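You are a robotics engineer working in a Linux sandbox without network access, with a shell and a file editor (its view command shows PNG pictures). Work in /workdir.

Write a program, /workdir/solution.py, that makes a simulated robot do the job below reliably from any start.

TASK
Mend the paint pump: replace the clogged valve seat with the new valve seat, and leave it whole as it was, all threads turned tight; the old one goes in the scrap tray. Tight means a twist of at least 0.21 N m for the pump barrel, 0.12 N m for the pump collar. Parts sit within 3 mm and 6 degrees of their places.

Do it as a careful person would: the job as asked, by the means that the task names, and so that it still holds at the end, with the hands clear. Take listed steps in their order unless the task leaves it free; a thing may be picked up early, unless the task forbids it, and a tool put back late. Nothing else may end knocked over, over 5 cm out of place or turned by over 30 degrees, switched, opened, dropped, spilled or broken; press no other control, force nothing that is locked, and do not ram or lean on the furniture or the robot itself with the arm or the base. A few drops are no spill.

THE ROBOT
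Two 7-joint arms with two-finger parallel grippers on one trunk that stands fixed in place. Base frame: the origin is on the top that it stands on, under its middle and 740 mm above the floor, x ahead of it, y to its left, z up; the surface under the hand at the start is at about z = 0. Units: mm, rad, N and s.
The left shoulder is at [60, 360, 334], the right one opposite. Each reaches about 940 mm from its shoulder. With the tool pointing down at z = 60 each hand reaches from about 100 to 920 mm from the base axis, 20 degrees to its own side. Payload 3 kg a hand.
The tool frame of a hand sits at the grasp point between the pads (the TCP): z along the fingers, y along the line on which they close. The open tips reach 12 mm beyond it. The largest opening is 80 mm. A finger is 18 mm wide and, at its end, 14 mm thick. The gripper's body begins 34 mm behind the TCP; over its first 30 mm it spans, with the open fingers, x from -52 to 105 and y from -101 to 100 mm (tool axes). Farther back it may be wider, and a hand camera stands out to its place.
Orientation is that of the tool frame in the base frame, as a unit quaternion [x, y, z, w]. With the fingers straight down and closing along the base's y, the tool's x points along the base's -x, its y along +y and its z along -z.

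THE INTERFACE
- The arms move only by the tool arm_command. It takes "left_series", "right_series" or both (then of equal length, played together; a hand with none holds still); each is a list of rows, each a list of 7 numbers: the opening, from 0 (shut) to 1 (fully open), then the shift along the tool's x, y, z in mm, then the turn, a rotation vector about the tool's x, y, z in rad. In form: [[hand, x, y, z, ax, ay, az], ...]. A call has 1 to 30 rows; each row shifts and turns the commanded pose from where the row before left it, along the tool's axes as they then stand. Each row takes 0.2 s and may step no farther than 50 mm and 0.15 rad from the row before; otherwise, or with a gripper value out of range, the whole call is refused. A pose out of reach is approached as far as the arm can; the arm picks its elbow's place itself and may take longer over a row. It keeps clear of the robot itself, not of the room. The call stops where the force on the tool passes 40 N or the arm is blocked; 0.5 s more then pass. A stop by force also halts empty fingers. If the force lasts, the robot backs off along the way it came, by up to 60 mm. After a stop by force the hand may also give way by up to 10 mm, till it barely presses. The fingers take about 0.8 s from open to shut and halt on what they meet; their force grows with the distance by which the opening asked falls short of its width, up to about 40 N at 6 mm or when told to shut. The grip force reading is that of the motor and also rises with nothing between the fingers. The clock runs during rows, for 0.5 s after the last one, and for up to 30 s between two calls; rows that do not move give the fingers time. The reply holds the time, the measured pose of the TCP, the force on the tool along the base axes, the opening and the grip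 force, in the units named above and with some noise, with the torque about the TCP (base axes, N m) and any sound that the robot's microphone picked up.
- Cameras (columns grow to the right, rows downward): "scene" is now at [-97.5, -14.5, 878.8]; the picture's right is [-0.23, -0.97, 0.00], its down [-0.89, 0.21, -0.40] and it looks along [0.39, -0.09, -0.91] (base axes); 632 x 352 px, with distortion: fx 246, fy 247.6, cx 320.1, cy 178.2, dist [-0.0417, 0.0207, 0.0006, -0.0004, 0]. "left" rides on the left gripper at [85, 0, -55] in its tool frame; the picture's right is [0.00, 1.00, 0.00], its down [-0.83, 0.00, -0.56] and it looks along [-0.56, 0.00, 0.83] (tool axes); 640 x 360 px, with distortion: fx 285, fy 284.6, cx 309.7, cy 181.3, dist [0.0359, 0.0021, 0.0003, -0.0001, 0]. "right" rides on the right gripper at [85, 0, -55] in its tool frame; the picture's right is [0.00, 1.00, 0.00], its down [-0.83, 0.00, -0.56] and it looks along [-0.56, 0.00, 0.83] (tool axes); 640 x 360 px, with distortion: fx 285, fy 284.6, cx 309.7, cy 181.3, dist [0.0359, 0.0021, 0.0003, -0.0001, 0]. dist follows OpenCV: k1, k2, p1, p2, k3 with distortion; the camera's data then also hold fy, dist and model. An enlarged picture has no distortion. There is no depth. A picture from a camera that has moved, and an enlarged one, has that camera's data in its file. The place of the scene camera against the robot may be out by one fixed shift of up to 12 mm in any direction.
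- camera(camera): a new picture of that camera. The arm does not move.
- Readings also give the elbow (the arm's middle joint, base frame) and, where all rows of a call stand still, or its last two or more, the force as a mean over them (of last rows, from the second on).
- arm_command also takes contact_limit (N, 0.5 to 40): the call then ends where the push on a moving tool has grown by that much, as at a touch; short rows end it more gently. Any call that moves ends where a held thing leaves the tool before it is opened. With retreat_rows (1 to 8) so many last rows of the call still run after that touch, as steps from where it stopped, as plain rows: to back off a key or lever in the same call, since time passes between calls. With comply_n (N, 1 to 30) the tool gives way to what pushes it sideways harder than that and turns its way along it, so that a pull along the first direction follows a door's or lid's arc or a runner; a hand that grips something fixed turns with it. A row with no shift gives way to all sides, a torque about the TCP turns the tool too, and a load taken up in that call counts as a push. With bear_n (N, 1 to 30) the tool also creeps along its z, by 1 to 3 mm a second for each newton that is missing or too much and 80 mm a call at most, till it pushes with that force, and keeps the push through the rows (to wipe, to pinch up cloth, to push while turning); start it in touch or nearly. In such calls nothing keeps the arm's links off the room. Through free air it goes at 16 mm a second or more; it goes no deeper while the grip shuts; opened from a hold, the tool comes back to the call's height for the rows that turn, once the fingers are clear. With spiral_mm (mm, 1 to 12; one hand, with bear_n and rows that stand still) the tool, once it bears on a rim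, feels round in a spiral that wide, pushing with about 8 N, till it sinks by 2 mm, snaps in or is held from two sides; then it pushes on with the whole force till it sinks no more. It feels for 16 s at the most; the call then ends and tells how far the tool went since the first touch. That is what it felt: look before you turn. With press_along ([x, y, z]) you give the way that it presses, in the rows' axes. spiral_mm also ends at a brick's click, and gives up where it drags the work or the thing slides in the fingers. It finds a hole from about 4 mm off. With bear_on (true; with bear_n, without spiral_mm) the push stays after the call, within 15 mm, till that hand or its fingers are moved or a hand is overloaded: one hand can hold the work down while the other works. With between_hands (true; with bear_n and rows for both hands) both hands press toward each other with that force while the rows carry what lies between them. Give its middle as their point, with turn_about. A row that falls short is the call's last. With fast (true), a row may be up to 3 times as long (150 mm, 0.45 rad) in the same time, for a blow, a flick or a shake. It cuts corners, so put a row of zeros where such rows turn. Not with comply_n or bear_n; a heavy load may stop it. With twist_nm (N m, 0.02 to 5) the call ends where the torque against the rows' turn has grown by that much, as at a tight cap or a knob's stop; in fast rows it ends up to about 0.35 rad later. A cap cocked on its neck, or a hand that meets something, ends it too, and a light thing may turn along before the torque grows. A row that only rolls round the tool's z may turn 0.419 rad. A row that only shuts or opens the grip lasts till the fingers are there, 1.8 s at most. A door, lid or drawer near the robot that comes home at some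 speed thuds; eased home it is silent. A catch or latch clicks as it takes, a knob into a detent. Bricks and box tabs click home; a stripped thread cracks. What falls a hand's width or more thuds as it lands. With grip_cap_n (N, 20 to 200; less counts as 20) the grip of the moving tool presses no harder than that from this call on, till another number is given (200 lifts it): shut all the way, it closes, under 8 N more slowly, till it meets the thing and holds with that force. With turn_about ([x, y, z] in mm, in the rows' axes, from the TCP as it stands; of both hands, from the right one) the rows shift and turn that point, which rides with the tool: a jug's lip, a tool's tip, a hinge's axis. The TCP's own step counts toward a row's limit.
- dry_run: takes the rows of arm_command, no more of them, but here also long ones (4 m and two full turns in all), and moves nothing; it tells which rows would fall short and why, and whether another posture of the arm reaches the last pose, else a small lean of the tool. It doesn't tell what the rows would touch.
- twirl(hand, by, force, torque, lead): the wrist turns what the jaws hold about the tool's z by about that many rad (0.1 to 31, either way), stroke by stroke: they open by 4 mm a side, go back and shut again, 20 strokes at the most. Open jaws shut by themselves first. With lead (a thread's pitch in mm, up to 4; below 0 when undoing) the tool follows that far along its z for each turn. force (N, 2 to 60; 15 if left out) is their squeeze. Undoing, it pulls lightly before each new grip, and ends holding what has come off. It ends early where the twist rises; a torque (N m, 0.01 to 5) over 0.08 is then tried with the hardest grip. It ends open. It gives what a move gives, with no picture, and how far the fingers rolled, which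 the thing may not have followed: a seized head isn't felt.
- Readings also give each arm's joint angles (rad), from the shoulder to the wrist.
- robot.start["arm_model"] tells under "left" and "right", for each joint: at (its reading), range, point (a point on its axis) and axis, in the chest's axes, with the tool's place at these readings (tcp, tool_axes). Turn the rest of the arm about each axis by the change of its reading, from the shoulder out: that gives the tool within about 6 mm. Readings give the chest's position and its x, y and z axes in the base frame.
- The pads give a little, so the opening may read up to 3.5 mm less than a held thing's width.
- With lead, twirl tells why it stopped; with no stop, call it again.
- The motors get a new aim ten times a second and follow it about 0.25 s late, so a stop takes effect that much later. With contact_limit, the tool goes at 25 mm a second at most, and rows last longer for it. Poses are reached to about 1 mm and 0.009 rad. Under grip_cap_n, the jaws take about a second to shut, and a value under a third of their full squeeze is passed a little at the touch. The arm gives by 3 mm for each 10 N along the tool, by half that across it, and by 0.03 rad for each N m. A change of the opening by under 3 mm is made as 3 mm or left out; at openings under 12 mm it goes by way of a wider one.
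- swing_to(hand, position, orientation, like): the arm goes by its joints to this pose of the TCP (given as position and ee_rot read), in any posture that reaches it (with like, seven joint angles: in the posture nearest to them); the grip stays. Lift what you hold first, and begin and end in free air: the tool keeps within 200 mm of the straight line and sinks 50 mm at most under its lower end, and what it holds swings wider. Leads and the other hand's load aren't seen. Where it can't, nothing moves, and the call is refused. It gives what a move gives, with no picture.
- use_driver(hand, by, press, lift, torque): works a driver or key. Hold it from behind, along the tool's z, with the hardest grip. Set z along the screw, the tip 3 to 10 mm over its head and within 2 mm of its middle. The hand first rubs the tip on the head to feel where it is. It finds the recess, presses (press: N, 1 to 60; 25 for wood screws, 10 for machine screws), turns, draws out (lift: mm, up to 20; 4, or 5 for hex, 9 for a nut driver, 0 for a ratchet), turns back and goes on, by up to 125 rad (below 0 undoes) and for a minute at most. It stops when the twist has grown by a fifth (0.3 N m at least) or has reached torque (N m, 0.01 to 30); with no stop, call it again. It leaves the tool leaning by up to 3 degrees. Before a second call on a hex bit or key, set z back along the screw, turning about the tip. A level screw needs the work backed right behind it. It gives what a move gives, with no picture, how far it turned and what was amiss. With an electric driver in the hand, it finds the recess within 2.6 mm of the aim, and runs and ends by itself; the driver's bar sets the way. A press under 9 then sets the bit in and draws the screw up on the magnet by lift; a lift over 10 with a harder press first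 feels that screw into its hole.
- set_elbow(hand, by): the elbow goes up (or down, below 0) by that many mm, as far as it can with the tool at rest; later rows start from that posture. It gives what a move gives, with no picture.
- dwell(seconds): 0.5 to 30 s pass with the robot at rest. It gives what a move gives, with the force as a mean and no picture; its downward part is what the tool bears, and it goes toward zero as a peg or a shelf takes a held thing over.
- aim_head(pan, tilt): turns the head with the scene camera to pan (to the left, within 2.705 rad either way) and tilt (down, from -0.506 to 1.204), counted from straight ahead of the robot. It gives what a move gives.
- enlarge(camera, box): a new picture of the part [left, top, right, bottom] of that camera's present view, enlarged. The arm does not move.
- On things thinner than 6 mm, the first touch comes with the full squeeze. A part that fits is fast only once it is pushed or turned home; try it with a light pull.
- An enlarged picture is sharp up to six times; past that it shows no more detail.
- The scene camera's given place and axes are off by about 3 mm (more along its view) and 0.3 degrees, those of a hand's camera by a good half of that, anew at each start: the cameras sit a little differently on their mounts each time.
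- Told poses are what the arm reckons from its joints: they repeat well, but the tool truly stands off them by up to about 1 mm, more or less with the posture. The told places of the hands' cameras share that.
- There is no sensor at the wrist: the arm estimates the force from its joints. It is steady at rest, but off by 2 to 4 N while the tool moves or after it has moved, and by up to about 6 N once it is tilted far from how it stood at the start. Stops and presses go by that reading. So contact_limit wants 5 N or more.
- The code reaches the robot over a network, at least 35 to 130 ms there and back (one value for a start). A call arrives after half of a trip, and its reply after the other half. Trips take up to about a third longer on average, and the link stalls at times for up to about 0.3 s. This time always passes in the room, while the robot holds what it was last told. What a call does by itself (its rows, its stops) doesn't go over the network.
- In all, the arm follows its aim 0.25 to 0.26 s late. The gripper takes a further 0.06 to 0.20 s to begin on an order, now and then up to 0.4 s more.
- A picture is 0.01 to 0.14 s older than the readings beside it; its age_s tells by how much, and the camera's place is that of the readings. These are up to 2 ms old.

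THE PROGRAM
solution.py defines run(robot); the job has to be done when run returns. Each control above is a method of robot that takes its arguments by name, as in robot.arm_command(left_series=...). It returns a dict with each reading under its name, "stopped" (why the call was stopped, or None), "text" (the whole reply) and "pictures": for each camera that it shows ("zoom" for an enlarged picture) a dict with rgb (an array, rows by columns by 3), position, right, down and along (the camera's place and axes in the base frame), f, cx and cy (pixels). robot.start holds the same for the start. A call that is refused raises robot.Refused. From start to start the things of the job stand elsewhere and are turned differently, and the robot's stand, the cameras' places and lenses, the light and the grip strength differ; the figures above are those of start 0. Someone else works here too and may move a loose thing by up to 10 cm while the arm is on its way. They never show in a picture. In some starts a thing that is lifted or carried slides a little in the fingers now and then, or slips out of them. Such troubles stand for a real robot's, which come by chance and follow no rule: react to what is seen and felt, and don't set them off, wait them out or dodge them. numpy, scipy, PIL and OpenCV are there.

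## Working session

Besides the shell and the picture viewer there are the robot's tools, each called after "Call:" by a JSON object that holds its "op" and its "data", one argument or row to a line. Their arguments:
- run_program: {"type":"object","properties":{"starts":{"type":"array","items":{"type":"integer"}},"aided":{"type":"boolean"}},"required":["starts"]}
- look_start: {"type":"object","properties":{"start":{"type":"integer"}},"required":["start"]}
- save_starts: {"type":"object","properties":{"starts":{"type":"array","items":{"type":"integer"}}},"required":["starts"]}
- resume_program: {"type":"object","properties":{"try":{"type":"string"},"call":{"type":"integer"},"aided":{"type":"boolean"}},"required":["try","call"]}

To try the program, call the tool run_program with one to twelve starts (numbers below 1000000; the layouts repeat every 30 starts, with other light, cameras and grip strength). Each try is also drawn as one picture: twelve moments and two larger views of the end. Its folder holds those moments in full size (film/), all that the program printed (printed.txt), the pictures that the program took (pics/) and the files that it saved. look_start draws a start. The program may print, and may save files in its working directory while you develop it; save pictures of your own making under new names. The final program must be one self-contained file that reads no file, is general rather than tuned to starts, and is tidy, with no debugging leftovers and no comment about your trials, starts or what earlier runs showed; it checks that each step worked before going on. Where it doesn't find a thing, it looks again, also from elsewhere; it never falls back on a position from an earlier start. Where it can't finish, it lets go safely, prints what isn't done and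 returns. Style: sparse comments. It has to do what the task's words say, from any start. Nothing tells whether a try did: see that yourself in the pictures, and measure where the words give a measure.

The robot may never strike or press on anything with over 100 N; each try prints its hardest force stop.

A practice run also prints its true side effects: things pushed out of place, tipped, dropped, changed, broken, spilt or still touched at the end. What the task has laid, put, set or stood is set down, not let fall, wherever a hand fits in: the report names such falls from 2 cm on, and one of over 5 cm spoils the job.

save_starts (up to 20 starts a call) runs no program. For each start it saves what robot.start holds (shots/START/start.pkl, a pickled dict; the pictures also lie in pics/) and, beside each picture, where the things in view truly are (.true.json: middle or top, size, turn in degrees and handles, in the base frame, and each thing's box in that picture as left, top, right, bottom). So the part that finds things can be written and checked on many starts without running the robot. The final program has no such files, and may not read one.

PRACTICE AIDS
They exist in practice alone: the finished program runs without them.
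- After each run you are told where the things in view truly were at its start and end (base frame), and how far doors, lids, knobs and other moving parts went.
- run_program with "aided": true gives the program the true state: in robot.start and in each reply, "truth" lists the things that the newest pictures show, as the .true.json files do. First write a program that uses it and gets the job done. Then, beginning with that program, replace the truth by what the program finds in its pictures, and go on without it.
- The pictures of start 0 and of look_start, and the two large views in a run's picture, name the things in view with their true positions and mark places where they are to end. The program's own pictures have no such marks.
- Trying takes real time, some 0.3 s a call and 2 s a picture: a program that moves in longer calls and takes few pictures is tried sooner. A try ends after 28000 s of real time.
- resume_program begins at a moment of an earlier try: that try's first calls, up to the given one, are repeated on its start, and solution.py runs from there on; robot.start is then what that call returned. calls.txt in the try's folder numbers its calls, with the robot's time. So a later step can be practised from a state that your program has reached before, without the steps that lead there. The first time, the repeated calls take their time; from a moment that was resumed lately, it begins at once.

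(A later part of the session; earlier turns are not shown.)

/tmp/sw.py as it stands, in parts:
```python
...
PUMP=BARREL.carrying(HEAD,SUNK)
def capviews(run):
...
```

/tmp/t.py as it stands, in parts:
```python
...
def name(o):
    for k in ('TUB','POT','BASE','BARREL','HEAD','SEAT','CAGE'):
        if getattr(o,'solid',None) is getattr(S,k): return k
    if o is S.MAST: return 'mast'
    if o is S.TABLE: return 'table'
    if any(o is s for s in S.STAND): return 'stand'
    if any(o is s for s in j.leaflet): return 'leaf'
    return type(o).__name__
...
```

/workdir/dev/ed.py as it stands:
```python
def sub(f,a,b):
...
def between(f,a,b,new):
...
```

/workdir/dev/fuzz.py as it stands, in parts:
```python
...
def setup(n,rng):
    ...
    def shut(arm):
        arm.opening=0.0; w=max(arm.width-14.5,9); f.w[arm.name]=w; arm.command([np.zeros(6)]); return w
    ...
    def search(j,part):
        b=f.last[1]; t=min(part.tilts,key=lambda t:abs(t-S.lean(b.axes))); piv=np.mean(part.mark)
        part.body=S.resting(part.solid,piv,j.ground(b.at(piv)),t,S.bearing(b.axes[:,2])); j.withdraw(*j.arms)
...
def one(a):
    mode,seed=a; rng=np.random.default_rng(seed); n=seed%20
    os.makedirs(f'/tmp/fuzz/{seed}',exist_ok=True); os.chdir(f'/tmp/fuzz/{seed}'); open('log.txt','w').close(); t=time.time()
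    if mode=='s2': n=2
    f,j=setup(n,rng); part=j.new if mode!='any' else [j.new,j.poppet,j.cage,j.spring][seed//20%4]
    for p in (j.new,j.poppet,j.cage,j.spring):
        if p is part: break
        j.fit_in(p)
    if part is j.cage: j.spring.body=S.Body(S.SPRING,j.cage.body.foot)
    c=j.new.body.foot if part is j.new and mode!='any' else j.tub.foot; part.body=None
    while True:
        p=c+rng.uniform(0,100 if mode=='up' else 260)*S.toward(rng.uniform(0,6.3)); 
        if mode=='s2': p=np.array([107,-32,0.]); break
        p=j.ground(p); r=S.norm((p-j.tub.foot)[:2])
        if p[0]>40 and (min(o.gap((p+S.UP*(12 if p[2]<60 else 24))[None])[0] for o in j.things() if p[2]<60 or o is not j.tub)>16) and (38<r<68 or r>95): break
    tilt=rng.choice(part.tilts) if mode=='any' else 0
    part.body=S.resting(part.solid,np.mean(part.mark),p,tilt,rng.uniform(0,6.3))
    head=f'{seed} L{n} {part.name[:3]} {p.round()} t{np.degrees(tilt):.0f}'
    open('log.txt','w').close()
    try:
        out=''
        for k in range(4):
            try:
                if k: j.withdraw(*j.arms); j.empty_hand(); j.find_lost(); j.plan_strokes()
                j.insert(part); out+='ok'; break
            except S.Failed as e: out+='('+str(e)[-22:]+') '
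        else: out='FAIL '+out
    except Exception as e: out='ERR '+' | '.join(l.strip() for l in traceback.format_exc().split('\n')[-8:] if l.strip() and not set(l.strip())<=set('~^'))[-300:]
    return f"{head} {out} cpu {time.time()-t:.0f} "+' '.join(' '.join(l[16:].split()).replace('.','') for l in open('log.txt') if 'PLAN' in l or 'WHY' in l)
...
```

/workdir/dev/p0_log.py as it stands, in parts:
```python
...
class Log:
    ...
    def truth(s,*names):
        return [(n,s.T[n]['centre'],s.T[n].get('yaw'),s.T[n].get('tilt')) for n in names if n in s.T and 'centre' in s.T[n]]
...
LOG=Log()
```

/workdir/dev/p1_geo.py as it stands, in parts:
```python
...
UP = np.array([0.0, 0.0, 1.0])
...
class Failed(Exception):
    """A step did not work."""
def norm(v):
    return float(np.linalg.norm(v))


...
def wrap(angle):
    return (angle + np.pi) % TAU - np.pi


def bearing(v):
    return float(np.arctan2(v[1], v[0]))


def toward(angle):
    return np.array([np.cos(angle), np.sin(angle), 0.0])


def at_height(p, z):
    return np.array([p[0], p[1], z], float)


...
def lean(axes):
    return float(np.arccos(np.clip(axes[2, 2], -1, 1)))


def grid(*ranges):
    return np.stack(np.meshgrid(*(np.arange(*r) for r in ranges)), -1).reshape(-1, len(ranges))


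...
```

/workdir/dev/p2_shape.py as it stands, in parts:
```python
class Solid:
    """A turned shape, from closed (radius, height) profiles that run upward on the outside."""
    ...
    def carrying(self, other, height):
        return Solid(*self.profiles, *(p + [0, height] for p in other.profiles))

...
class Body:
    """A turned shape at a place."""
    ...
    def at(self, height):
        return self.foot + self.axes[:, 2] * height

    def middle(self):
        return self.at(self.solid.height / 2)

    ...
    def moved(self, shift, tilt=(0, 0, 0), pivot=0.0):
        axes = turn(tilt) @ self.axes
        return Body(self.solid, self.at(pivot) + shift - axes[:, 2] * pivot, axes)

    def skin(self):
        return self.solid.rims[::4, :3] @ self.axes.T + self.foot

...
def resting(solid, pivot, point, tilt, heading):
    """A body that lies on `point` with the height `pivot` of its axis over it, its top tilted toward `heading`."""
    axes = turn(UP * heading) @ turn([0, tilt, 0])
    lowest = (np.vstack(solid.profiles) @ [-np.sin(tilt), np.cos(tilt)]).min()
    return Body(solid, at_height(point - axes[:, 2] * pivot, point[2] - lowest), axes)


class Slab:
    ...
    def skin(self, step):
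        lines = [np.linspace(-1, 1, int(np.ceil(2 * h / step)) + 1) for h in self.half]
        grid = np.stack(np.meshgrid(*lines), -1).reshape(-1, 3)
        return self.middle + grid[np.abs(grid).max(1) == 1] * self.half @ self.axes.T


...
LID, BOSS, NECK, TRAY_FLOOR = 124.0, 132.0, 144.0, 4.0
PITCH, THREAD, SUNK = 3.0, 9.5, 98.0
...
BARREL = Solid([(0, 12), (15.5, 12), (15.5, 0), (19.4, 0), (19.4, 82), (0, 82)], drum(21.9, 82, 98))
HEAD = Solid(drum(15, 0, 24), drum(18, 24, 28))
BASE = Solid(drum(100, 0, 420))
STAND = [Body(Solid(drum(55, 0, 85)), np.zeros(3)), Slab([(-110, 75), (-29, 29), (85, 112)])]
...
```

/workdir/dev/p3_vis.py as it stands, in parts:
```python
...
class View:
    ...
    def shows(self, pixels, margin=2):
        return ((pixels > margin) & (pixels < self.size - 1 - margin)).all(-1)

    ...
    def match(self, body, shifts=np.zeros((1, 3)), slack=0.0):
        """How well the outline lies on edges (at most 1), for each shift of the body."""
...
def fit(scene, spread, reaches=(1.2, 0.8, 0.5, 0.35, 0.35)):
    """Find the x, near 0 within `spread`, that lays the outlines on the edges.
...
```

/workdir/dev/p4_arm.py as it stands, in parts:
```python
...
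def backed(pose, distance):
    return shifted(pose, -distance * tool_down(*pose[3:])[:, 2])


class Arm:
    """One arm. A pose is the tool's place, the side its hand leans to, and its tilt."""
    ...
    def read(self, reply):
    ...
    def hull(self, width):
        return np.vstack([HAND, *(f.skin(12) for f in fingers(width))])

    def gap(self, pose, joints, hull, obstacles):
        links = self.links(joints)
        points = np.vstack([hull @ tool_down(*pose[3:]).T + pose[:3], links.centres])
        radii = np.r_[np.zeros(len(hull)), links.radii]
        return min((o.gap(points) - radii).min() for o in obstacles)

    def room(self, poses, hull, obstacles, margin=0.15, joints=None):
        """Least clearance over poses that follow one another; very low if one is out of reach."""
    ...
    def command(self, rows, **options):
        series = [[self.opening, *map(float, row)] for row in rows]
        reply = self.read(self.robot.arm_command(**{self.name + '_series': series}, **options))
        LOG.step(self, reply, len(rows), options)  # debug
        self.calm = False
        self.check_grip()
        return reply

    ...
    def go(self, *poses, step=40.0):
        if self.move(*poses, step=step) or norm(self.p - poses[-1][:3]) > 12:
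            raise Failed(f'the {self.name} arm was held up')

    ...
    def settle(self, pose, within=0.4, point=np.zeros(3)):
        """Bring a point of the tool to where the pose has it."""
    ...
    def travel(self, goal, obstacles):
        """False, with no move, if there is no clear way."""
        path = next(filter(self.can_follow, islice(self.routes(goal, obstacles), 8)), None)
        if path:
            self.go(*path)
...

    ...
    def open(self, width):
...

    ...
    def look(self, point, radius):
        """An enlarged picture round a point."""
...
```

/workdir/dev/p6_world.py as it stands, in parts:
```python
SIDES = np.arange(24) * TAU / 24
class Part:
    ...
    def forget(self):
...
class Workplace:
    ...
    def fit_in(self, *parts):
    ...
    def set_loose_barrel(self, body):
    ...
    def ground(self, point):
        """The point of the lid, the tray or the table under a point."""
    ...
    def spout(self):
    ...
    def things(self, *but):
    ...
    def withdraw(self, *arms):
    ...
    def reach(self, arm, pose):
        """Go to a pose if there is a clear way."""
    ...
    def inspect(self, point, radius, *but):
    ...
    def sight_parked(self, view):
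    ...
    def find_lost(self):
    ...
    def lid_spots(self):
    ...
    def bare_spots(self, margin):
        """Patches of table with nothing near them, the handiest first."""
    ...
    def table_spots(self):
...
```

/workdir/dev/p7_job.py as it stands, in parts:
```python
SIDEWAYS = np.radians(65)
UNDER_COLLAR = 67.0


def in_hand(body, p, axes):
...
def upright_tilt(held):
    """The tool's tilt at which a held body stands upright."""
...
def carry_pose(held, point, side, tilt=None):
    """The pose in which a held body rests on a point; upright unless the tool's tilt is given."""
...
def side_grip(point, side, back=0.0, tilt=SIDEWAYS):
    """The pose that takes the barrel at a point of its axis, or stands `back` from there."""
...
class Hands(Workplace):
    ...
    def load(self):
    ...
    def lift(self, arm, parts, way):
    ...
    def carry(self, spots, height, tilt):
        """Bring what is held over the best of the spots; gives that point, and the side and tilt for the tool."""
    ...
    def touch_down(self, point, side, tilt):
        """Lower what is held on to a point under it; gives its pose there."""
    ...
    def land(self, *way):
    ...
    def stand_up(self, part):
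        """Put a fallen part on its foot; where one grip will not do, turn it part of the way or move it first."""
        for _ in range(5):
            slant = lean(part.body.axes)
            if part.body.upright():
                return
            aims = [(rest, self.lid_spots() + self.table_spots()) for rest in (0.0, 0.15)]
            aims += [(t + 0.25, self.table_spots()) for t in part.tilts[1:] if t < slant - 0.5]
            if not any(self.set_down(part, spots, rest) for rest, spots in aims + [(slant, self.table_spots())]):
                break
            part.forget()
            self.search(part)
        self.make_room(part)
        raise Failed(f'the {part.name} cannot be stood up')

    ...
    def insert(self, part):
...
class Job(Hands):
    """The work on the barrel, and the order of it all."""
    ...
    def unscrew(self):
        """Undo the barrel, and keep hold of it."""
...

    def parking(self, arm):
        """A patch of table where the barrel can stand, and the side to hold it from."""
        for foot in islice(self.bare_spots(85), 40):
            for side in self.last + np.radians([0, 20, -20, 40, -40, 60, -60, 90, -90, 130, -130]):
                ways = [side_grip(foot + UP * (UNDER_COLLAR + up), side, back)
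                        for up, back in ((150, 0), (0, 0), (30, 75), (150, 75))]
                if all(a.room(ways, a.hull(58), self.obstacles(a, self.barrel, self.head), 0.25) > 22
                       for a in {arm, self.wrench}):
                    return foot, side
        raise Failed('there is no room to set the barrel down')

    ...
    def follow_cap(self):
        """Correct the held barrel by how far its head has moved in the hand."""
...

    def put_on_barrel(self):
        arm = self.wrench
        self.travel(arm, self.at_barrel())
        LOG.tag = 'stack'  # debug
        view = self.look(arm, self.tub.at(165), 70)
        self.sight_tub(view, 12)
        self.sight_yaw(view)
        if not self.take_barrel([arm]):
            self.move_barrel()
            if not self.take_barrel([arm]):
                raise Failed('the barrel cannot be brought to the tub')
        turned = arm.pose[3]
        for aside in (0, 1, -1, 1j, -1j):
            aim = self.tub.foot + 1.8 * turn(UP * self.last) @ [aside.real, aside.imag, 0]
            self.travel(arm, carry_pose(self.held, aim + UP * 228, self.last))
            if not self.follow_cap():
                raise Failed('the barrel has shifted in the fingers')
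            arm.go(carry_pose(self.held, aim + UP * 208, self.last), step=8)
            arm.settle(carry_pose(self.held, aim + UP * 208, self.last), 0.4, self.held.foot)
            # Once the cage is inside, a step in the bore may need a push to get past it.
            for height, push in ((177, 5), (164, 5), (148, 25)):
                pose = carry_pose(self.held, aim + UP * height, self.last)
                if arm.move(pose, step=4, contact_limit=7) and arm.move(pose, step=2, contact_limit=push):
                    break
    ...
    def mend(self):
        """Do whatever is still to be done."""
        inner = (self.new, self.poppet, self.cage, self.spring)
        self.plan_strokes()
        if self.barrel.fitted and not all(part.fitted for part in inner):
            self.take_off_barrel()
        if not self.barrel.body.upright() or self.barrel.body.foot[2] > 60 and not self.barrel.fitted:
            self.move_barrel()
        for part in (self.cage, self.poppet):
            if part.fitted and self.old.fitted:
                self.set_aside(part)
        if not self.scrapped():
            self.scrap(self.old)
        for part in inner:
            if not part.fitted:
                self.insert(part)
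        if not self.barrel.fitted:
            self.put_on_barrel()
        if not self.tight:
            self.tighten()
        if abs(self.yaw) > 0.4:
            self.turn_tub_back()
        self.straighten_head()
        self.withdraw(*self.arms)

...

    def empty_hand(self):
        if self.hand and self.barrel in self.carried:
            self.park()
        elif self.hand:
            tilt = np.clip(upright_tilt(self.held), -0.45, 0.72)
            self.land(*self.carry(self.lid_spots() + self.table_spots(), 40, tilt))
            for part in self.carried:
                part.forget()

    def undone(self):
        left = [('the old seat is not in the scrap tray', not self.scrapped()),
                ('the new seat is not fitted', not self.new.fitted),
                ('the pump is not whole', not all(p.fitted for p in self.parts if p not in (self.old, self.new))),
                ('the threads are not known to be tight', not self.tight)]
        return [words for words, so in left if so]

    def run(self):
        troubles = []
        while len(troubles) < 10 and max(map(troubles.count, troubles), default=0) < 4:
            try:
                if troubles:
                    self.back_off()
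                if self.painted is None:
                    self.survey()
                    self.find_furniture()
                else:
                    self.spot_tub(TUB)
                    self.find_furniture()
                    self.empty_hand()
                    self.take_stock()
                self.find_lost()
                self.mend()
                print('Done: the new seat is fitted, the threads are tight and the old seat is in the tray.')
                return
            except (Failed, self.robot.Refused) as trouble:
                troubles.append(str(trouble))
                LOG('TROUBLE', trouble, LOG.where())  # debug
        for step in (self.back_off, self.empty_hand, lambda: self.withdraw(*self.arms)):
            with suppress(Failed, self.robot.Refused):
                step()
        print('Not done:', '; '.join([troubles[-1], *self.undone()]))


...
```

View /tmp/m1.png

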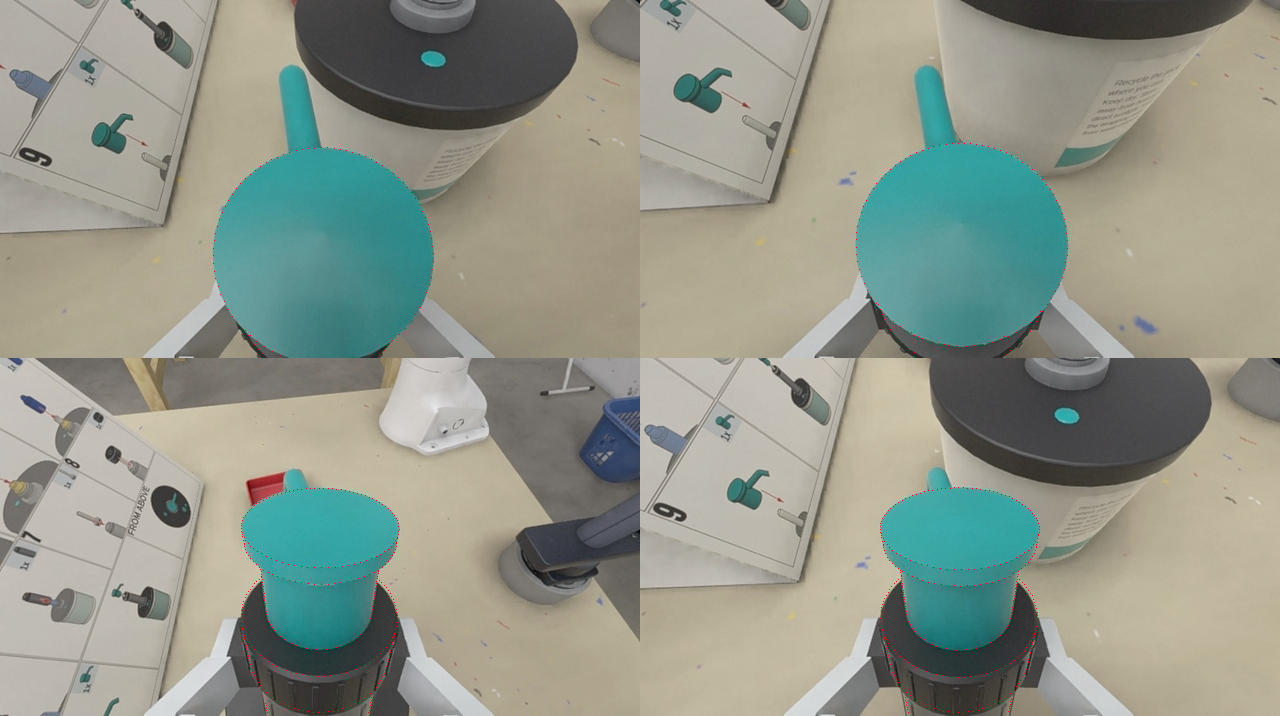

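```bash
cd /workdir
cat > /tmp/sw2.py <<'E'
exec(open('/tmp/sw.py').read().split("def est")[0])
def est(view,known,across):
    frame=np.array([np.cross(across,UP),UP,across])
    shifts=grid((-3,9.1,1.5),(-12,6.1,1.5),(-2,2.1,2))
    tries=[]
    for sw in np.arange(-.6,.31,.04):
        b=known.moved([0,0,0],across*sw,67); sc=view.match(b,shifts@frame,1.0)-0.01*np.abs(shifts[:,0]); tries.append((sc.max(),sw,b.moved(shifts[sc.argmax()]@frame)))
    tries.sort(key=lambda t:-t[0]); out=[]
    for _,sw,first in tries[:4]:
        posed=lambda x:first.moved(x[:3]@frame,across*x[3],67)
        x=fit(lambda x:[(view,posed(x))],[1,2,2,.04],(1.5,1.2,.8,.5,.35)); b=posed(x); out.append((view.match(b)[0],sw+x[3],b))
    return max(out,key=lambda t:t[0])
for run in sorted(glob.glob('/workdir/runs/03[45]_*')):
  run=os.path.basename(run); logged=[re.search(r'cap \[(.*?)\] (\S+)',l).groups() for l in open(f'/workdir/runs/{run}/log.txt') if '   cap [' in l]
  for (k,v,p,A,a),lg in zip(capviews(run),logged):
    known=Body(PUMP,p+3*A[:,2]-UP*67); t=time.time()
    s,sw,b=est(v,known,A[:,1]); F=np.c_[np.cross(A[:,1],UP),A[:,1],UP]
    print(run[4:],k,round(time.time()-t,1),round(s,2),round(np.degrees(sw),1),((b.at(67)-known.at(67))@F).round(1),'cap',((b.at(126)-known.at(126))@F).round(1),'|',' '.join(lg[0].split()))
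E
python3 /tmp/sw2.py
```

```text
start3 26 0.4 0.91 0.3 [1.7 0.8 1.4] cap [2.1 0.8 1.4] | 1.36 -0.34 1.18
start3 56 0.4 0.9 1.4 [-1.9  1.8  0.5] cap [-0.5  1.8  0.5] | 0.15 1.68 0.76
start3 57 0.4 0.87 1.5 [-1.8  1.7  0.5] cap [-0.3  1.7  0.5] | 0.41 1.64 0.99
start38 26 0.4 0.89 -0.9 [0.8 0.3 1.6] cap [-0.1  0.3  1.6] | 1.61 -1.54 1.03
start38 56 0.4 0.9 0.9 [-0.6 -0.1  0.9] cap [ 0.4 -0.1  0.9] | -0.22 -0.22 0.86
start38 57 0.4 0.91 0.4 [-0.5  0.2  1.1] cap [-0.1  0.2  1.1] | -0.34 0.29 0.82
start39 26 0.4 0.92 2.0 [0.5 0.7 0.5] cap [2.6 0.7 0.4] | 2.13 -0.15 0.08
start39 57 0.4 0.91 0.3 [0.5 0.7 0.7] cap [0.8 0.7 0.7] | 0.84 0.92 0.85
start39 58 0.4 0.9 3.6 [-2.5  0.8  0.6] cap [1.3 0.8 0.4] | 0.76 0.98 0.61
start40 27 0.4 0.92 0.0 [ 1.6 -1.6  0.4] cap [ 1.6 -1.6  0.4] | -0.23 -1.07 0.54
start40 57 0.5 0.92 0.6 [-0.6 -0.9  1.1] cap [ 0.1 -0.9  1.1] | -0.14 -0.77 0.62
start40 58 0.4 0.88 0.6 [ 0.1 -0.2  0.2] cap [ 0.7 -0.2  0.2] | 0.34 0.22 0.46
start41 27 0.4 0.88 0.1 [-1.5 -0.8  0.6] cap [-1.4 -0.8  0.6] | -0.88 -0.33 0.67
start41 57 0.4 0.92 0.2 [ 0.1 -0.   0.9] cap [ 0.3 -0.   0.9] | -0.23 0.34 0.7
start41 58 0.4 0.91 0.3 [-0.2  0.5  0.6] cap [0.1 0.5 0.6] | -0.55 0.94 0.61
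start42 26 0.4 0.9 2.4 [ 0.8 -0.   1.6] cap [ 3.3 -0.   1.5] | 1.13 0.4 1.23
start42 56 0.4 0.89 0.9 [-0.1 -0.3  1.2] cap [ 0.9 -0.3  1.2] | 0.31 -0.31 1.13
start42 57 0.4 0.89 2.5 [-1.4 -0.7  1.1] cap [ 1.1 -0.7  1.1] | 0.48 -0.35 1.17
start43 26 0.3 0.9 -1.4 [1.  0.  1.2] cap [-0.4  0.   1.2] | 1.32 -1.11 1.04
start43 56 0.3 0.9 1.6 [-2.6 -0.3  0.6] cap [-0.9 -0.3  0.6] | -0.98 0.19 1.17
start43 57 0.3 0.89 0.6 [-0.9  0.1  0.7] cap [-0.3  0.1  0.7] | -0.65 0.54 1.14
start44 35 0.4 0.92 -0.1 [-1.2  0.5  0.9] cap [-1.3  0.5  0.9] | -1.55 0. 0.73
start44 65 0.4 0.92 0.8 [0.5 1.2 1. ] cap [1.3 1.2 1. ] | 1.18 1.58 1.24
start44 66 0.3 0.9 1.1 [0.2 0.8 1. ] cap [1.3 0.8 1. ] | 0.84 1.28 1.34
start45 26 0.3 0.92 0.8 [1.3 0.2 1. ] cap [2.1 0.2 0.9] | 1.42 -0.58 1.17
start45 56 0.3 0.93 0.8 [-0.7  0.6  0. ] cap [0.1 0.6 0. ] | -0.06 0.89 0.47
start45 57 0.4 0.72 -25.9 [ 6.5 -0.3 -2.6] cap [-19.3  -0.3  -8.5] | -3.74 0.54 0.91
start45 62 0.4 0.73 -25.6 [ 6.   0.1 -2.7] cap [-19.5   0.1  -8.5] | -3.84 0.1 0.73
start46 26 0.4 0.88 -0.1 [2.1 0.2 1.7] cap [2.  0.2 1.7] | 0.33 2.38 1.3
start46 56 0.3 0.9 1.3 [-1.5  1.3  0.9] cap [-0.2  1.3  0.9] | 0.01 1.29 1.15
start46 57 0.4 0.88 0.9 [-1.6  0.6  0.8] cap [-0.7  0.6  0.8] | -0.66 0.85 1.03
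start47 26 0.3 0.91 1.6 [-0.8  1.   0.4] cap [0.8 1.  0.4] | 0.99 -0.87 0.06
start47 56 0.4 0.9 3.0 [-2.3  0.6  1.3] cap [0.8 0.6 1.3] | 0.42 0.35 1.17
start47 57 0.4 0.91 1.8 [-0.7  0.3  1.8] cap [1.2 0.3 1.8] | 0.73 0.08 1.5
start48 26 0.4 0.92 0.8 [0.6 0.  1.3] cap [1.4 0.  1.3] | -0.31 1.51 1.02
start48 57 0.4 0.93 0.9 [-0.1  0.1  0.6] cap [0.9 0.1 0.6] | 0.66 0.11 0.67
start48 58 0.4 0.88 3.0 [-2.1 -0.5 -0. ] cap [ 1.  -0.5 -0.1] | 0.56 -0.23 0.27
start49 26 0.4 0.91 0.7 [-1.  -1.   1.2] cap [-0.3 -1.   1.2] | -0.07 0.44 0.97
start49 56 0.4 0.92 1.2 [-1.1 -1.6  0.8] cap [ 0.2 -1.6  0.8] | -0.03 -2.02 0.59
start49 57 0.4 0.89 1.4 [-1.  -1.   0.5] cap [ 0.5 -1.   0.5] | 0.34 -1.41 0.54
```

```bash
cd /workdir && cp -r dev /tmp/dev_ctx7_start && cat dev/ed.py && python3 - <<'E'
exec(open('dev/ed.py').read())
J='p7_job'
import inspect
print(inspect.getsource(sub) if 0 else '')
E
cat dev/fake_hooks.py; cat dev/x20.py | head -30; cat dev/build.py; cat dev/p5_find.py
```

```text
def sub(f,a,b):
    f='/workdir/dev/'+f.removesuffix('.py')+'.py'; s=open(f).read(); assert s.count(a)==1,(f,s.count(a),a); open(f,'w').write(s.replace(a,b))
def between(f,a,b,new):
    f='/workdir/dev/'+f.removesuffix('.py')+'.py'; s=open(f).read(); assert s.count(a)==1,(f,s.count(a),a); i=s.index(a); j=s.index(b,i+1) if b else len(s); open(f,'w').write(s[:i]+new+s[j:])

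def search(j,part):
    c=T['valve seat']['centre'] if 'valve seat' in T else [88,-7,0]; part.body=S.Body(part.solid,S.at_height(c,0)); part.fitted=False
    j.inspect(part.body.middle(),32,part)
S.Job.search=search
S.on_axis=lambda v,b,r,p:(b.moved(S.UP*(f.rise if b.solid is S.BARREL else 0)),.8)
S.lid_turn=lambda a,b:f.yaw
S.Job.lower=lambda j,level,past,force:(j.hand.nudge(S.UP*(level-j.load().foot[2])),0)[1]
S.Job.bare_spots0=S.Job.bare_spots
class Bare:
    rgb=None
    def sample(s,im,p): return np.full((len(p),3),100.)
    def sees(s,p): return np.ones(len(p),bool)
def bs(j,m): j.bare=Bare(); return j.bare_spots0(m)
S.Job.bare_spots=bs
_m=S.View.mask
S.View.mask=lambda v,c:np.ones(v.rgb.shape[:2],np.float32) if c is S.RED else _m(v,c)
S.Arm.centre_fingers=lambda a:None
S.nozzle_heading=lambda v,h:getattr(f.job,'nozzle',None) or -np.pi/2+f.yaw+(0.1 if f.job.tight and not hasattr(f,'once') and not setattr(f,'once',1) else 0)

def run(robot):
    job = Job(robot)
    L, R = job.arms
    job.withdraw(L, R)
    r = robot.dwell(seconds=0.5)
    LOG(r['text'])
    for k, (pan, tilt) in enumerate(((0, 0.6), (1.0, 0.6), (-1.0, 0.6), (1.6, 0.7), (-1.6, 0.7))):
        robot.aim_head(pan=pan, tilt=tilt)
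        job.scene.take_frame()
        LOG.tag = f'room {pan} {tilt}'
        job.scene.enlarge(job.scene.frame.eye + 500 * job.scene.frame.axes[:, 2], 1000)
    robot.aim_head(pan=0, tilt=1.1)
    def rows_to(arm, poses):
        p, axes, rows = arm.p, arm.axes, []
        for pose in poses:
            a = tool_down(*pose[3:])
            rows.append([1.0, *((pose[:3] - p) @ axes), *turn_vector(axes.T @ a)])
            p, axes = pose[:3], a
        return [[float(v) for v in r] for r in rows]
    R.travel(pose_at([450, -100, 450], 0), BOUNDS)
    data = []
    def probe(arm, other, poses):
        r = robot.dry_run(**{arm.name + '_series': rows_to(arm, poses)})
        LOG('DRY', arm.name, poses[-1], other.joints, {k: v for k, v in r.items() if k not in ('text', 'pictures')} if not data else '', r['text'][:420])
        data.append((arm.name, poses, other.joints.copy(), arm.joints.copy(), r['text']))
    for by in (0, -60, 60):
        if by:
            L.read(robot.set_elbow(hand='left', by=by))
        r = robot.dwell(seconds=0.5); L.read(r)
# usage: build.py [final] [extra files...] -> solution.py
import sys,os,re
a=sys.argv[1:]; final=a[:1]==['final']; a=a[final:]
names=['p1_geo']+([] if final else ['p0_log'])+['p2_shape','p3_vis','p4_arm','p5_find','p6_world','p7_job']
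s=''.join(open(f'/workdir/dev/{n}.py').read() for n in names+a if os.path.exists(f'/workdir/dev/{n}.py'))
if final: s='\n'.join(l for l in s.split('\n') if not l.rstrip().endswith('# debug')).rstrip()+'\n'; assert 'LOG' not in s
compile(s,'s','exec'); open('/workdir/solution.py','w').write(s); print(len(s.split('\n')),'lines')
def climb(score, x, steps, rounds=4):
    """Coordinate search with halving steps."""
    x, best = np.array(x, float), score(x)
    for k in range(rounds):
        for move in np.tile(np.kron(np.diag(steps), [[1], [-1]]), (2, 1)) / 2 ** k:
            while (value := score(x + move)) > best:
                x, best = x + move, value
    return x, best


def find_tub(view):
    """A dark lid with spots of paint, on a light table."""
    light = cv2.GaussianBlur(view.rgb.mean(2), (0, 0), 1.0)
    spots, rim = grid((100, 680, 5), (-480, 480, 5), (0.0, 1)), ring(20)
    dark = (light < 0.58 * np.median(view.sample(light, spots))) * (1 - view.mask(RED))
    inside, outside = (view.sample(dark, spots[:, None] + rim * r + UP * LID).mean(1) for r in (66, 92))
    paint = cv2.dilate(view.mask(TEAL), np.ones((5, 5)))
    paint = view.sample(paint, spots[:, None] + np.vstack([rim * 30, rim * 45, rim * 60]) + UP * LID).max(1)
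    score = inside - outside + 0.3 * paint
    return spots[score.argmax()] if score.max() > 0.7 else None


def leaflet_slabs(origin, heading):
    axes = turn(UP * heading)
    return [Slab([(-4, 8), (-212, 212), (0, 308)], origin, axes @ turn([0, 0.53, 0])),
            Slab([(0, 200), (-212, 212), (0, 12)], origin, axes),
            Slab([(100, 200), (-212, 212), (0, 190)], origin, axes)]


def find_leaflet(view):
    """The middle of the leaning sheet's lower edge and the way it faces away from the robot."""
    corners = np.array([(0, -210, 0), (0, 210, 0), (155, 210, 264), (155, -210, 264)], float)
    ways = np.roll(corners, -1, 0) - corners
    along = np.repeat(ways, 16, 0)
    edge = np.repeat(corners, 16, 0) + along * np.tile(np.linspace(0.04, 0.96, 16), 4)[:, None]
    inside = corners[0] + grid((0.06, 1, 0.11), (0.06, 1, 0.147)) @ ways[:2]
    blue = view.rgb[..., 2] / (view.rgb.sum(2) + 10)
    white = cv2.GaussianBlur(blue * (view.rgb.mean(2) > 0.6 * np.median(view.rgb)), (0, 0), 2)
    table = np.median(view.sample(white, disc(200, 20) + [300, 0, 0]))
    white = np.clip((white - table) / 0.02, 0, 1) * np.clip(view.rgb.mean(2) / np.percentile(view.rgb, 75), 0, 1) ** 2

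    def scores(origins, heading, blur):
        axes, origins = turn(UP * heading), origins[:, None]
        pixels = view.project(edge @ axes.T + origins)
        d = view.project((edge + 0.01 * along) @ axes.T + origins) - pixels
        normals = d[..., ::-1] * [1, -1] / np.linalg.norm(d, axis=-1, keepdims=True)
        return view.agreement(pixels, normals, blur).mean(1) + view.sample(white, inside @ axes.T + origins).mean(1)

    spots = grid((200, 680, 8), (-450, 450, 8), (0, 1))
    tries = [(s.max(), [*spots[s.argmax(), :2], heading])
             for heading in np.arange(-0.6, 0.61, 0.05) for s in [scores(spots, heading, 3)]]
    x, score = max((climb(lambda x: scores(at_height(x, 0)[None], x[2], 1.4)[0], x, [4, 4, 0.02])
                    for _, x in sorted(tries)[-4:]), key=lambda t: t[1])
    return (at_height(x, 0), x[2]) if score > 0.7 else None


def tray_slab(origin, heading, extents=((-65, 65), (-50, 50), (0, 28))):
    return Slab(extents, at_height(origin, 0), turn(UP * heading))


def find_tray(view):
    red = view.mask(RED)
    spots = grid((40, 700, 4), (-520, 520, 4), (0, 1))
    near = view.sample(cv2.blur(red, (15, 15)), spots + UP * 20)
    if near.max() < 0.8:
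        return None
    spots = spots[near > 0.5]
    middle = np.median(spots, 0)
    spots = disc(140, 2.5) + middle
    spots = spots[view.sees(spots + UP * 14)]
    vote = view.sample(red, spots) - 0.5

    def score(x):
        return vote @ tray_slab(x, x[2]).hides(spots, view.eye)

    first = max(([*middle[:2], heading] for heading in np.arange(0, np.pi, 0.15)), key=score)
    x, best = climb(score, first, [6, 6, 0.1])
    return (at_height(x, 0), x[2]) if best > 350 else None


def peak_bearing(votes, share):
    """The middle of the highest peak in votes that go once round."""
    bearings = np.arange(len(votes)) * TAU / len(votes)
    near = np.abs(wrap(bearings - bearings[votes.argmax()])) < 0.35
    return bearing(near * np.maximum(votes - share * votes.max(), 0) @ ring(len(votes)))


def nozzle_heading(views, head):
    points = head.at(19) + ring(628)[:, None] * np.arange(26, 47, 2.0)[:, None]
    votes = 0
    for view in views:
        open_to_view = ~head.hides(points.reshape(-1, 3), view.eye).reshape(points.shape[:2])
        votes += (view.sample(view.mask(TEAL), points) * open_to_view).mean(1) / len(views)
    return peak_bearing(votes, 0.7) if votes.max() > 0.4 else None


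def lid_paint(view, tub):
    """By bearing and radius: 1 where the lid shows paint, -1 where it shows none, 0 where it is hidden."""
    points = tub.at(LID) + ring(360)[:, None] * np.arange(30, 75, 2.0)[:, None]
    return (2 * view.sample(view.mask(TEAL), points) - 1) * view.sees(points.reshape(-1, 3)).reshape(360, -1)


def lid_turn(painted, seen):
    votes = np.array([(np.roll(painted, k, 0) * seen).sum() for k in range(360)])
    return peak_bearing(votes, 0.5) if votes.max() > 10 else None
```

```bash
cd /workdir && python3 - <<'E'
exec(open('dev/ed.py').read())
J='p7_job'
sub('p2_shape',"BASE = Solid(","PUMP = BARREL.carrying(HEAD, SUNK)\nBASE = Solid(")
sub(J,"UNDER_COLLAR = 67.0\n","UNDER_COLLAR, CAP = 67.0, SUNK + HEAD.height\n")
between(J,"    def parking(self, arm):","    def put_on_barrel(self):",'''    def parking(self, arm, tilt=SIDEWAYS):
        """Where the barrel can stand, and the side to hold it from. A level hand has room only at the lid."""
        sides = self.last + np.radians([0, 20, -20, 40, -40, 60, -60, 90, -90, 130, -130])
        places = product(islice(self.bare_spots(85), 40), sides)
        if tilt > 1.3:
            places = [(self.tub.at(LID) + 50 * toward(side), side) for side in sides]
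        for foot, side in places:
            ways = [(a, [side_grip(foot + UP * (UNDER_COLLAR + up), side, back, t)
                         for up, back in ((150, 0), (0, 0), (0, 75), (150, 75))])
                    for a, t in {(arm, tilt), (self.wrench, SIDEWAYS)}]
            if all(a.room(poses, a.hull(58), self.obstacles(a, self.barrel, self.head), 0.25) > (22, 8)[tilt > 1.2]
                   for a, poses in ways):
                return foot, side
        raise Failed('there is no room to set the barrel down')

    def sight_pump(self):
        """The held pump as the hand's camera sees it, or None. Until it slides, little but the head shows."""
        LOG.tag = 'cap'  # debug
        known, across = Body(PUMP, self.load().foot, self.load().axes), self.hand.axes[:, 1]
        view, frame = self.hand.look(known.at(CAP), 40), np.array([np.cross(across, UP), UP, across])
        shifts, tries, found = grid((-3, 9.1, 1.5), (-12, 6.1, 1.5), (-2, 2.1, 2)), [], []
        for swing in np.arange(-0.6, 0.31, 0.04):
            body = known.moved([0, 0, 0], across * swing, UNDER_COLLAR)
            scores = view.match(body, shifts @ frame, 1.0) - 0.01 * np.abs(shifts[:, 0])
            tries.append((scores.max(), body.moved(shifts[scores.argmax()] @ frame)))
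        for _, first in sorted(tries, key=lambda t: -t[0])[:4]:
            def posed(x):
                return first.moved(x[:3] @ frame, across * x[3], UNDER_COLLAR)

            body = posed(fit(lambda x: [(view, posed(x))], [1, 2, 2, 0.04], (1.5, 1.2, 0.8, 0.5, 0.35)))
            found.append((view.match(body)[0], body))
        score, body = max(found, key=lambda t: t[0])
        LOG('   cap', (body.at(CAP) - known.at(CAP)) @ frame.T, round(score, 2), 'lean', round(np.degrees(lean(body.axes)), 1), LOG.truth('pump barrel', 'pump head'))  # debug
        return in_hand(body, self.hand.p, self.hand.axes) if score > 0.5 else None

    def follow_pump(self):
        """Correct the held barrel by how its head has moved in the hand; True if that is little."""
        arm, seen = self.hand, self.sight_pump()
        if seen is None:
            return False
        moved, self.cap = arm.axes @ (seen.at(CAP) - self.cap), seen.at(CAP)
        if norm(moved) > 4:
            self.held = Body(BARREL, seen.foot, seen.axes)
            return False
        ahead = toward(arm.pose[3])
        swing = np.cross(UP, ahead) * (moved @ ahead) / (CAP - UNDER_COLLAR)
        self.held = in_hand(self.load().moved(UP * moved[2], swing, UNDER_COLLAR), arm.p, arm.axes)
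        return True

    def park(self):
        arm, turned = self.hand, self.hand.pose[3]
        for _ in range(3):
            foot, side = self.parking(arm, upright_tilt(self.held))
            LOG('PLAN parking', foot, np.degrees([side, upright_tilt(self.held)]).round())  # debug
            self.travel(arm, carry_pose(self.held, foot + UP * 45, side))
            if self.follow_pump():
                break
        self.set_loose_barrel(self.touch_down(foot, side, upright_tilt(self.held)))
        self.nozzle = side + np.pi if self.nozzle is None else self.nozzle + side - turned
        self.hand = None
        arm.open(58)
        arm.go(backed(arm.pose, 80), step=15)
        LOG.tag = 'parked'  # debug
        self.sight_parked(self.look(arm, self.barrel.body.at(80), 85))

    def take_off_barrel(self):
        arm = self.wrench
        self.parking(arm)
        self.unscrew()
        self.set_loose_barrel(Body(BARREL, at_height(self.tub.foot, arm.p[2] - UNDER_COLLAR - 1.3)))
        self.cap = in_hand(self.barrel.body, arm.p, arm.axes).at(CAP)
        self.lift(arm, [self.barrel, self.head], UP * (222 - self.barrel.body.foot[2]))
        self.park()

    def barrel_grips(self):
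        """Sides and tilts for the loose barrel: best is a grip that stands it up, with the nozzle coming right."""
        body = self.barrel.body
        if body.upright():
            wanted = self.last + (self.nozzle or 0) - self.first_nozzle - self.yaw
            return [(wanted + turned, SIDEWAYS) for turned in sorted(wrap(SIDES), key=abs)]
        heading = bearing(body.axes[:, 2])
        return [*product([heading + np.pi], (SIDEWAYS - lean(body.axes), -0.3, 0)), *product([heading], (0, 0.3, -0.3)),
                (heading + np.pi, 0.3)]

    def take_barrel(self, arms):
        """Pick the loose barrel up; False if none of the arms can."""
        body = self.barrel.body
        for (side, tilt), arm in product(self.barrel_grips(), arms):
            pose = side_grip(body.at(UNDER_COLLAR), side, 0, tilt)
            ways = [backed(pose, 80), backed(pose, 40), pose]
            obstacles = self.obstacles(arm, self.barrel, self.head) + self.spout()
            if arm.room(ways, arm.hull(58), obstacles) > 4 and self.reach(arm, ways[0]):
                break
        else:
            return False
        LOG('PLAN barrel', arm.name[0], np.degrees([side, tilt]).round())  # debug
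        arm.open(58)
        LOG.tag = 'parked'  # debug
        self.sight_parked(self.look(arm, body.at(80), 85))
        pose = side_grip(self.barrel.body.at(UNDER_COLLAR), side, 0, tilt)
        arm.go(backed(pose, 50), pose, step=15)
        arm.settle(pose, 0.6)
        if abs(arm.shut() - self.barrel.width) > 3:
            raise Failed('the barrel is not between the fingers')
        self.hand, self.held = arm, in_hand(self.barrel.body, arm.p, arm.axes)
        self.cap = (body.upright() and self.sight_pump() or self.held).at(CAP)
        self.lift(arm, [self.barrel, self.head], UP * 40)
        return True

    def barrel_waits(self):
        return self.barrel.body.upright() and self.barrel.body.foot[2] < 60

    def move_barrel(self):
        """Stand the loose barrel on a free patch of the table."""
        for _ in range(4):
            if not self.take_barrel(self.arms):
                break
            self.empty_hand()
            if self.barrel.body is None:
                self.sight_parked(self.search(self.barrel))
            if self.barrel_waits():
                return
        raise Failed('the barrel cannot be stood on the table')

''')
sub(J,"if not self.follow_cap():","if not self.follow_pump():")
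sub(J,"""        if not self.barrel.body.upright() or self.barrel.body.foot[2] > 60 and not self.barrel.fitted:
""","""        if not self.barrel.fitted and not self.barrel_waits():
""")
between(J,"    def empty_hand(self):","    def undone(self):",'''    def empty_hand(self):
        """Set down what is held: upright if the grip allows that, else as it hangs."""
        if self.hand is None:
            return
        upright = upright_tilt(self.held)
        if self.barrel in self.carried and 0.8 < upright < 1.8:
            return self.park()
        tilt = np.clip(upright, -0.45, 0.72)
        spots = self.lid_spots() + self.table_spots()
        if abs(tilt - upright) > 0.35 or self.barrel in self.carried:
            tilt, spots = 0.0, self.table_spots()
        self.land(*self.carry(spots, 40, tilt))
        for part in self.carried:
            part.forget()

''')
sub(J,"""            aims += [(t + 0.25, self.table_spots()) for t in part.tilts[1:] if t < slant - 0.5]
""","""            rests = [t + 0.25 for t in part.tilts[1:] if t < slant - 0.5] + [slant - 1.15] * (slant > 2.5)
            aims += product(rests, [self.table_spots()])
""")
sub(J,"except (Failed, self.robot.Refused) as trouble:","except Exception as trouble:")
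sub(J,"with suppress(Failed, self.robot.Refused):","with suppress(Exception):")
E
python3 dev/build.py && sed -n 70,100p dev/fuzz.py; OMP_NUM_THREADS=1 python3 dev/fake.py 3 15 2>&1 | tail -5
```

```text
2029 lines
                j.insert(part); out+='ok'; break
            except S.Failed as e: out+='('+str(e)[-22:]+') '
        else: out='FAIL '+out
    except Exception as e: out='ERR '+' | '.join(l.strip() for l in traceback.format_exc().split('\n')[-8:] if l.strip() and not set(l.strip())<=set('~^'))[-300:]
    return f"{head} {out} cpu {time.time()-t:.0f} "+' '.join(' '.join(l[16:].split()).replace('.','') for l in open('log.txt') if 'PLAN' in l or 'WHY' in l)
if __name__=='__main__':
    m,s0,n=sys.argv[1],int(sys.argv[2]),int(sys.argv[3])
    with Pool(2,maxtasksperchild=1) as P:
        for o in P.imap(one,[(m,s) for s in range(s0,s0+n)]): print(o,flush=True)
Not done: tuple indices must be integers or slices, not numpy.bool; the old seat is not in the scrap tray; the new seat is not fitted; the threads are not known to be tight
3 ok calls 25 sim 111 cpu 12 strokes l [ 70 150] LE tuple indices must be integers or slices, not numpybool ['mend:1935', 'take_off_barrel:1779', 'parking:1722', '<genexpr>:1722'] strokes l [ 70 150] LE tuple indices must be integers or slices, not numpybool ['mend:1935', 'take_off_barrel:1779', 'parking:1722', '<genexpr>:1722'] strokes l [ 70 150] LE tuple indices must be integers or slices, not numpybool ['mend:1935', 'take_off_barrel:1779', 'parking:1722', '<genexpr>:1722'] strokes l [ 70 150] LE tuple indices must be integers or slices, not numpybool ['mend:1935', 'take_off_barrel:1779', 'parking:1722', '<genexpr>:1722']
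Not done: tuple indices must be integers or slices, not numpy.bool; the old seat is not in the scrap tray; the new seat is not fitted; the threads are not known to be tight
15 ok calls 25 sim 114 cpu 14 strokes l [ 80 150] LE tuple indices must be integers or slices, not numpybool ['mend:1935', 'take_off_barrel:1779', 'parking:1722', '<genexpr>:1722'] strokes l [ 80 150] LE tuple indices must be integers or slices, not numpybool ['mend:1935', 'take_off_barrel:1779', 'parking:1722', '<genexpr>:1722'] strokes l [ 80 150] LE tuple indices must be integers or slices, not numpybool ['mend:1935', 'take_off_barrel:1779', 'parking:1722', '<genexpr>:1722'] strokes l [ 80 150] LE tuple indices must be integers or slices, not numpybool ['mend:1935', 'take_off_barrel:1779', 'parking:1722', '<genexpr>:1722']
```

```bash
cd /workdir && python3 - <<'E'
exec(open('dev/ed.py').read())
J='p7_job'
between(J,"        places = product(islice(self.bare_spots(85), 40), sides)","    def sight_pump(self):",'''        places, least = product(islice(self.bare_spots(85), 40), sides), 22 if tilt < 1.2 else 8
        if tilt > 1.3:
            places = [(foot, side) for side in sides for foot in [self.tub.at(LID) + 50 * toward(side)]
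                      if all(norm(p.body.middle() - foot) > 45 for p in self.parts if p.body and not p.fitted)]
        for foot, side in places:
            ways = [(a, [side_grip(foot + UP * (UNDER_COLLAR + up), side, back, t)
                         for up, back in ((150, 0), (0, 0), (15, 75), (150, 75))])
                    for a, t in {(arm, tilt), (self.wrench, SIDEWAYS)}]
            if all(a.room(poses, a.hull(58), self.obstacles(a, self.barrel, self.head), 0.25) > least
                   for a, poses in ways):
                return foot, side
        raise Failed('there is no room to set the barrel down')

''')
E
python3 dev/build.py && OMP_NUM_THREADS=1 python3 dev/fake.py 3 15 2>&1 | tail -5
cat > dev/fuzzp.py <<'E'
"""pump fuzz: swing | lie  seed0 n"""
import sys; sys.path.insert(0,'/workdir/dev')
from fuzz import *
def one(a):
    mode,seed=a; rng=np.random.default_rng(seed); n=seed%20
    os.makedirs(f'/tmp/fuzz/{seed}',exist_ok=True); os.chdir(f'/tmp/fuzz/{seed}'); t=time.time()
    f,j=setup(n,rng); j.fit_in(j.new,j.poppet,j.cage,j.spring); open('log.txt','w').close()
    def shut(arm):
        arm.opening=0.0; f.w[arm.name]=38; arm.command([np.zeros(6)]); return 38
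    S.Arm.shut=shut; S.Job.sight_pump=lambda j:S.Body(S.PUMP,j.held.foot,j.held.axes)
    def search(j,part):
        b=f.last[1]; part.body=S.resting(S.BARREL,118,j.ground(b.at(118)),np.pi/2,S.bearing(b.axes[:,2])); j.withdraw(*j.arms)
        class V: pass
        return None
    S.Job.search=search
    def sp(j,v): j.set_loose_barrel(j.barrel.body)
    S.Job.sight_parked=sp
    head=f'{seed} L{n}'; out=''
    try:
        if mode=='swing':
            j.take_barrel([j.wrench]); arm=j.hand; j.travel(arm,S.carry_pose(j.held,j.tub.at(228),j.last))
            j.held=S.Body(S.BARREL,np.array([-72.,0,-1]),np.array([[0,0,1.],[0,1,0],[-1,0,0]])); j.cap=j.held.at(S.CAP)
            arm.load=S.Body(S.PUMP,j.held.foot,j.held.axes).skin(); head+=f' t{np.degrees(S.upright_tilt(j.held)):.0f}'
            j.park(); j.move_barrel(); out='ok'
        else:
            j.barrel.body=j.head.body=None
            while True:
                p=j.tub.foot+rng.uniform(90,260)*S.toward(rng.uniform(-.6,2.6)); b=S.resting(S.BARREL,60,p,np.pi/2,rng.uniform(0,6.3))
                if min(o.gap(S.Body(S.PUMP,b.foot,b.axes).skin()).min() for o in j.things())>3: break
            j.set_loose_barrel(b); head+=f' {(p-j.tub.foot)[:2].round()} h{np.degrees(S.bearing(b.axes[:,2])):.0f}'
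            for k in range(3):
                try:
                    if k: j.withdraw(*j.arms); j.empty_hand(); j.find_lost()
                    j.move_barrel(); out+='ok'; break
                except S.Failed as e: out+='('+str(e)[-22:]+') '
            else: out='FAIL '+out
    except S.Failed as e: out='FAIL '+str(e)
    except Exception as e: out='ERR '+' | '.join(l.strip() for l in traceback.format_exc().split('\n')[-8:] if l.strip() and not set(l.strip())<=set('~^'))[-300:]
    return f"{head} {out} cpu {time.time()-t:.0f} "+' '.join(' '.join(l[12:].split()).replace('.','') for l in open('log.txt') if 'PLAN' in l)
if __name__=='__main__':
    m,s0,n=sys.argv[1],int(sys.argv[2]),int(sys.argv[3])
    with Pool(2,maxtasksperchild=1) as P:
        for o in P.imap(one,[(m,s) for s in range(s0,s0+n)]): print(o,flush=True)
E
OMP_NUM_THREADS=1 timeout 500 python3 dev/fuzzp.py swing 0 20 | cut -c1-190
```

```text
2030 lines
Done: the new seat is fitted, the threads are tight and the old seat is in the tray.
Done: the new seat is fitted, the threads are tight and the old seat is in the tray.
3 ok calls 245 sim 601 cpu 24 strokes l [ 70 150] parking [350 330 0] [70 65] cag l [75 0 0] pop l [60 0 0] old l [60 0 0] new l [135 -9 -9] pop l [195 0 0] cag l [195 0 0] barrel l [70 65]
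15 ok calls 242 sim 582 cpu 23 strokes l [ 80 150] parking [470 210 0] [80 65] cag l [60 0 0] pop l [60 0 0] old l [60 0 0] new l [45 0 0] pop l [45 0 0] cag l [45 0 0] barrel l [80 65]
0 L0 t90 ok cpu 3 barrel l [80 65] parking [375 1433 124 ] [60 90] barrel l [60 65] parking [350 270 0] [60 65]
1 L1 t90 ok cpu 3 barrel l [70 65] parking [33214 883 124 ] [50 90] barrel l [50 65] parking [350 210 0] [70 65]
2 L2 t90 ok cpu 2 barrel l [50 65] parking [28213938048 13830222216 124 ] [50 90] barrel l [50 65] parking [260 270 0] [30 65]
3 L3 t90 ok cpu 2 barrel l [70 65] parking [36710100717 19698463104 124 ] [70 90] barrel l [70 65] parking [350 330 0] [70 65]
4 L4 t90 ok cpu 2 barrel l [60 65] parking [325 19330127019 124 ] [60 90] barrel l [60 65] parking [410 270 0] [60 65]
5 L5 t90 ok cpu 3 barrel l [80 65] parking [375 14330127019 124 ] [60 90] barrel l [60 65] parking [470 210 0] [80 65]
6 L6 t90 ok cpu 2 barrel l [60 65] parking [325 19330127019 124 ] [60 90] barrel l [60 65] parking [410 270 0] [60 65]
7 L7 t90 ok cpu 3 barrel l [70 65] parking [36710100717 19698463104 124 ] [70 90] barrel l [70 65] parking [470 270 0] [70 65]
8 L8 t90 ok cpu 3 barrel l [80 65] parking [375 14330127019 124 ] [60 90] barrel l [60 65] parking [440 240 0] [80 65]
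9 L9 t90 ok cpu 3 barrel l [80 65] parking [375 14330127019 124 ] [60 90] barrel l [60 65] parking [470 210 0] [80 65]
10 L10 ERR File "/workdir/solution.py", line 1256, in carry_pose | tilt = upright_tilt(held) if tilt is None else tilt | File "/workdir/solution.py", line 1251, in upright_tilt | return floa
11 L11 t90 ok cpu 3 barrel l [60 65] parking [325 14330127019 124 ] [60 90] barrel l [60 65] parking [290 270 0] [40 65]
12 L12 t90 ok cpu 2 barrel l [60 65] parking [325 19330127019 124 ] [60 90] barrel l [60 65] parking [380 300 0] [60 65]
13 L13 t90 ok cpu 2 barrel l [70 65] parking [36710100717 19698463104 124 ] [70 90] barrel l [70 65] parking [440 300 0] [70 65]
14 L14 t90 ok cpu 2 barrel l [60 65] parking [325 19330127019 124 ] [60 90] barrel l [60 65] parking [410 270 0] [60 65]
15 L15 t90 ok cpu 3 barrel l [80 65] parking [375 14330127019 124 ] [60 90] barrel l [60 65] parking [470 210 0] [80 65]
16 L16 t90 ok cpu 2 barrel l [50 65] parking [28213938048 13830222216 124 ] [50 90] barrel l [50 65] parking [410 150 0] [70 65]
17 L17 t90 ok cpu 2 barrel l [60 65] parking [325 19330127019 124 ] [60 90] barrel l [60 65] parking [380 300 0] [60 65]
18 L18 t90 ok cpu 2 barrel l [60 65] parking [325 19330127019 124 ] [60 90] barrel l [60 65] parking [410 270 0] [60 65]
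19 L19 t90 ok cpu 2 barrel l [70 65] parking [36710100717 19698463104 124 ] [70 90] barrel l [70 65] parking [470 270 0] [70 65]
```

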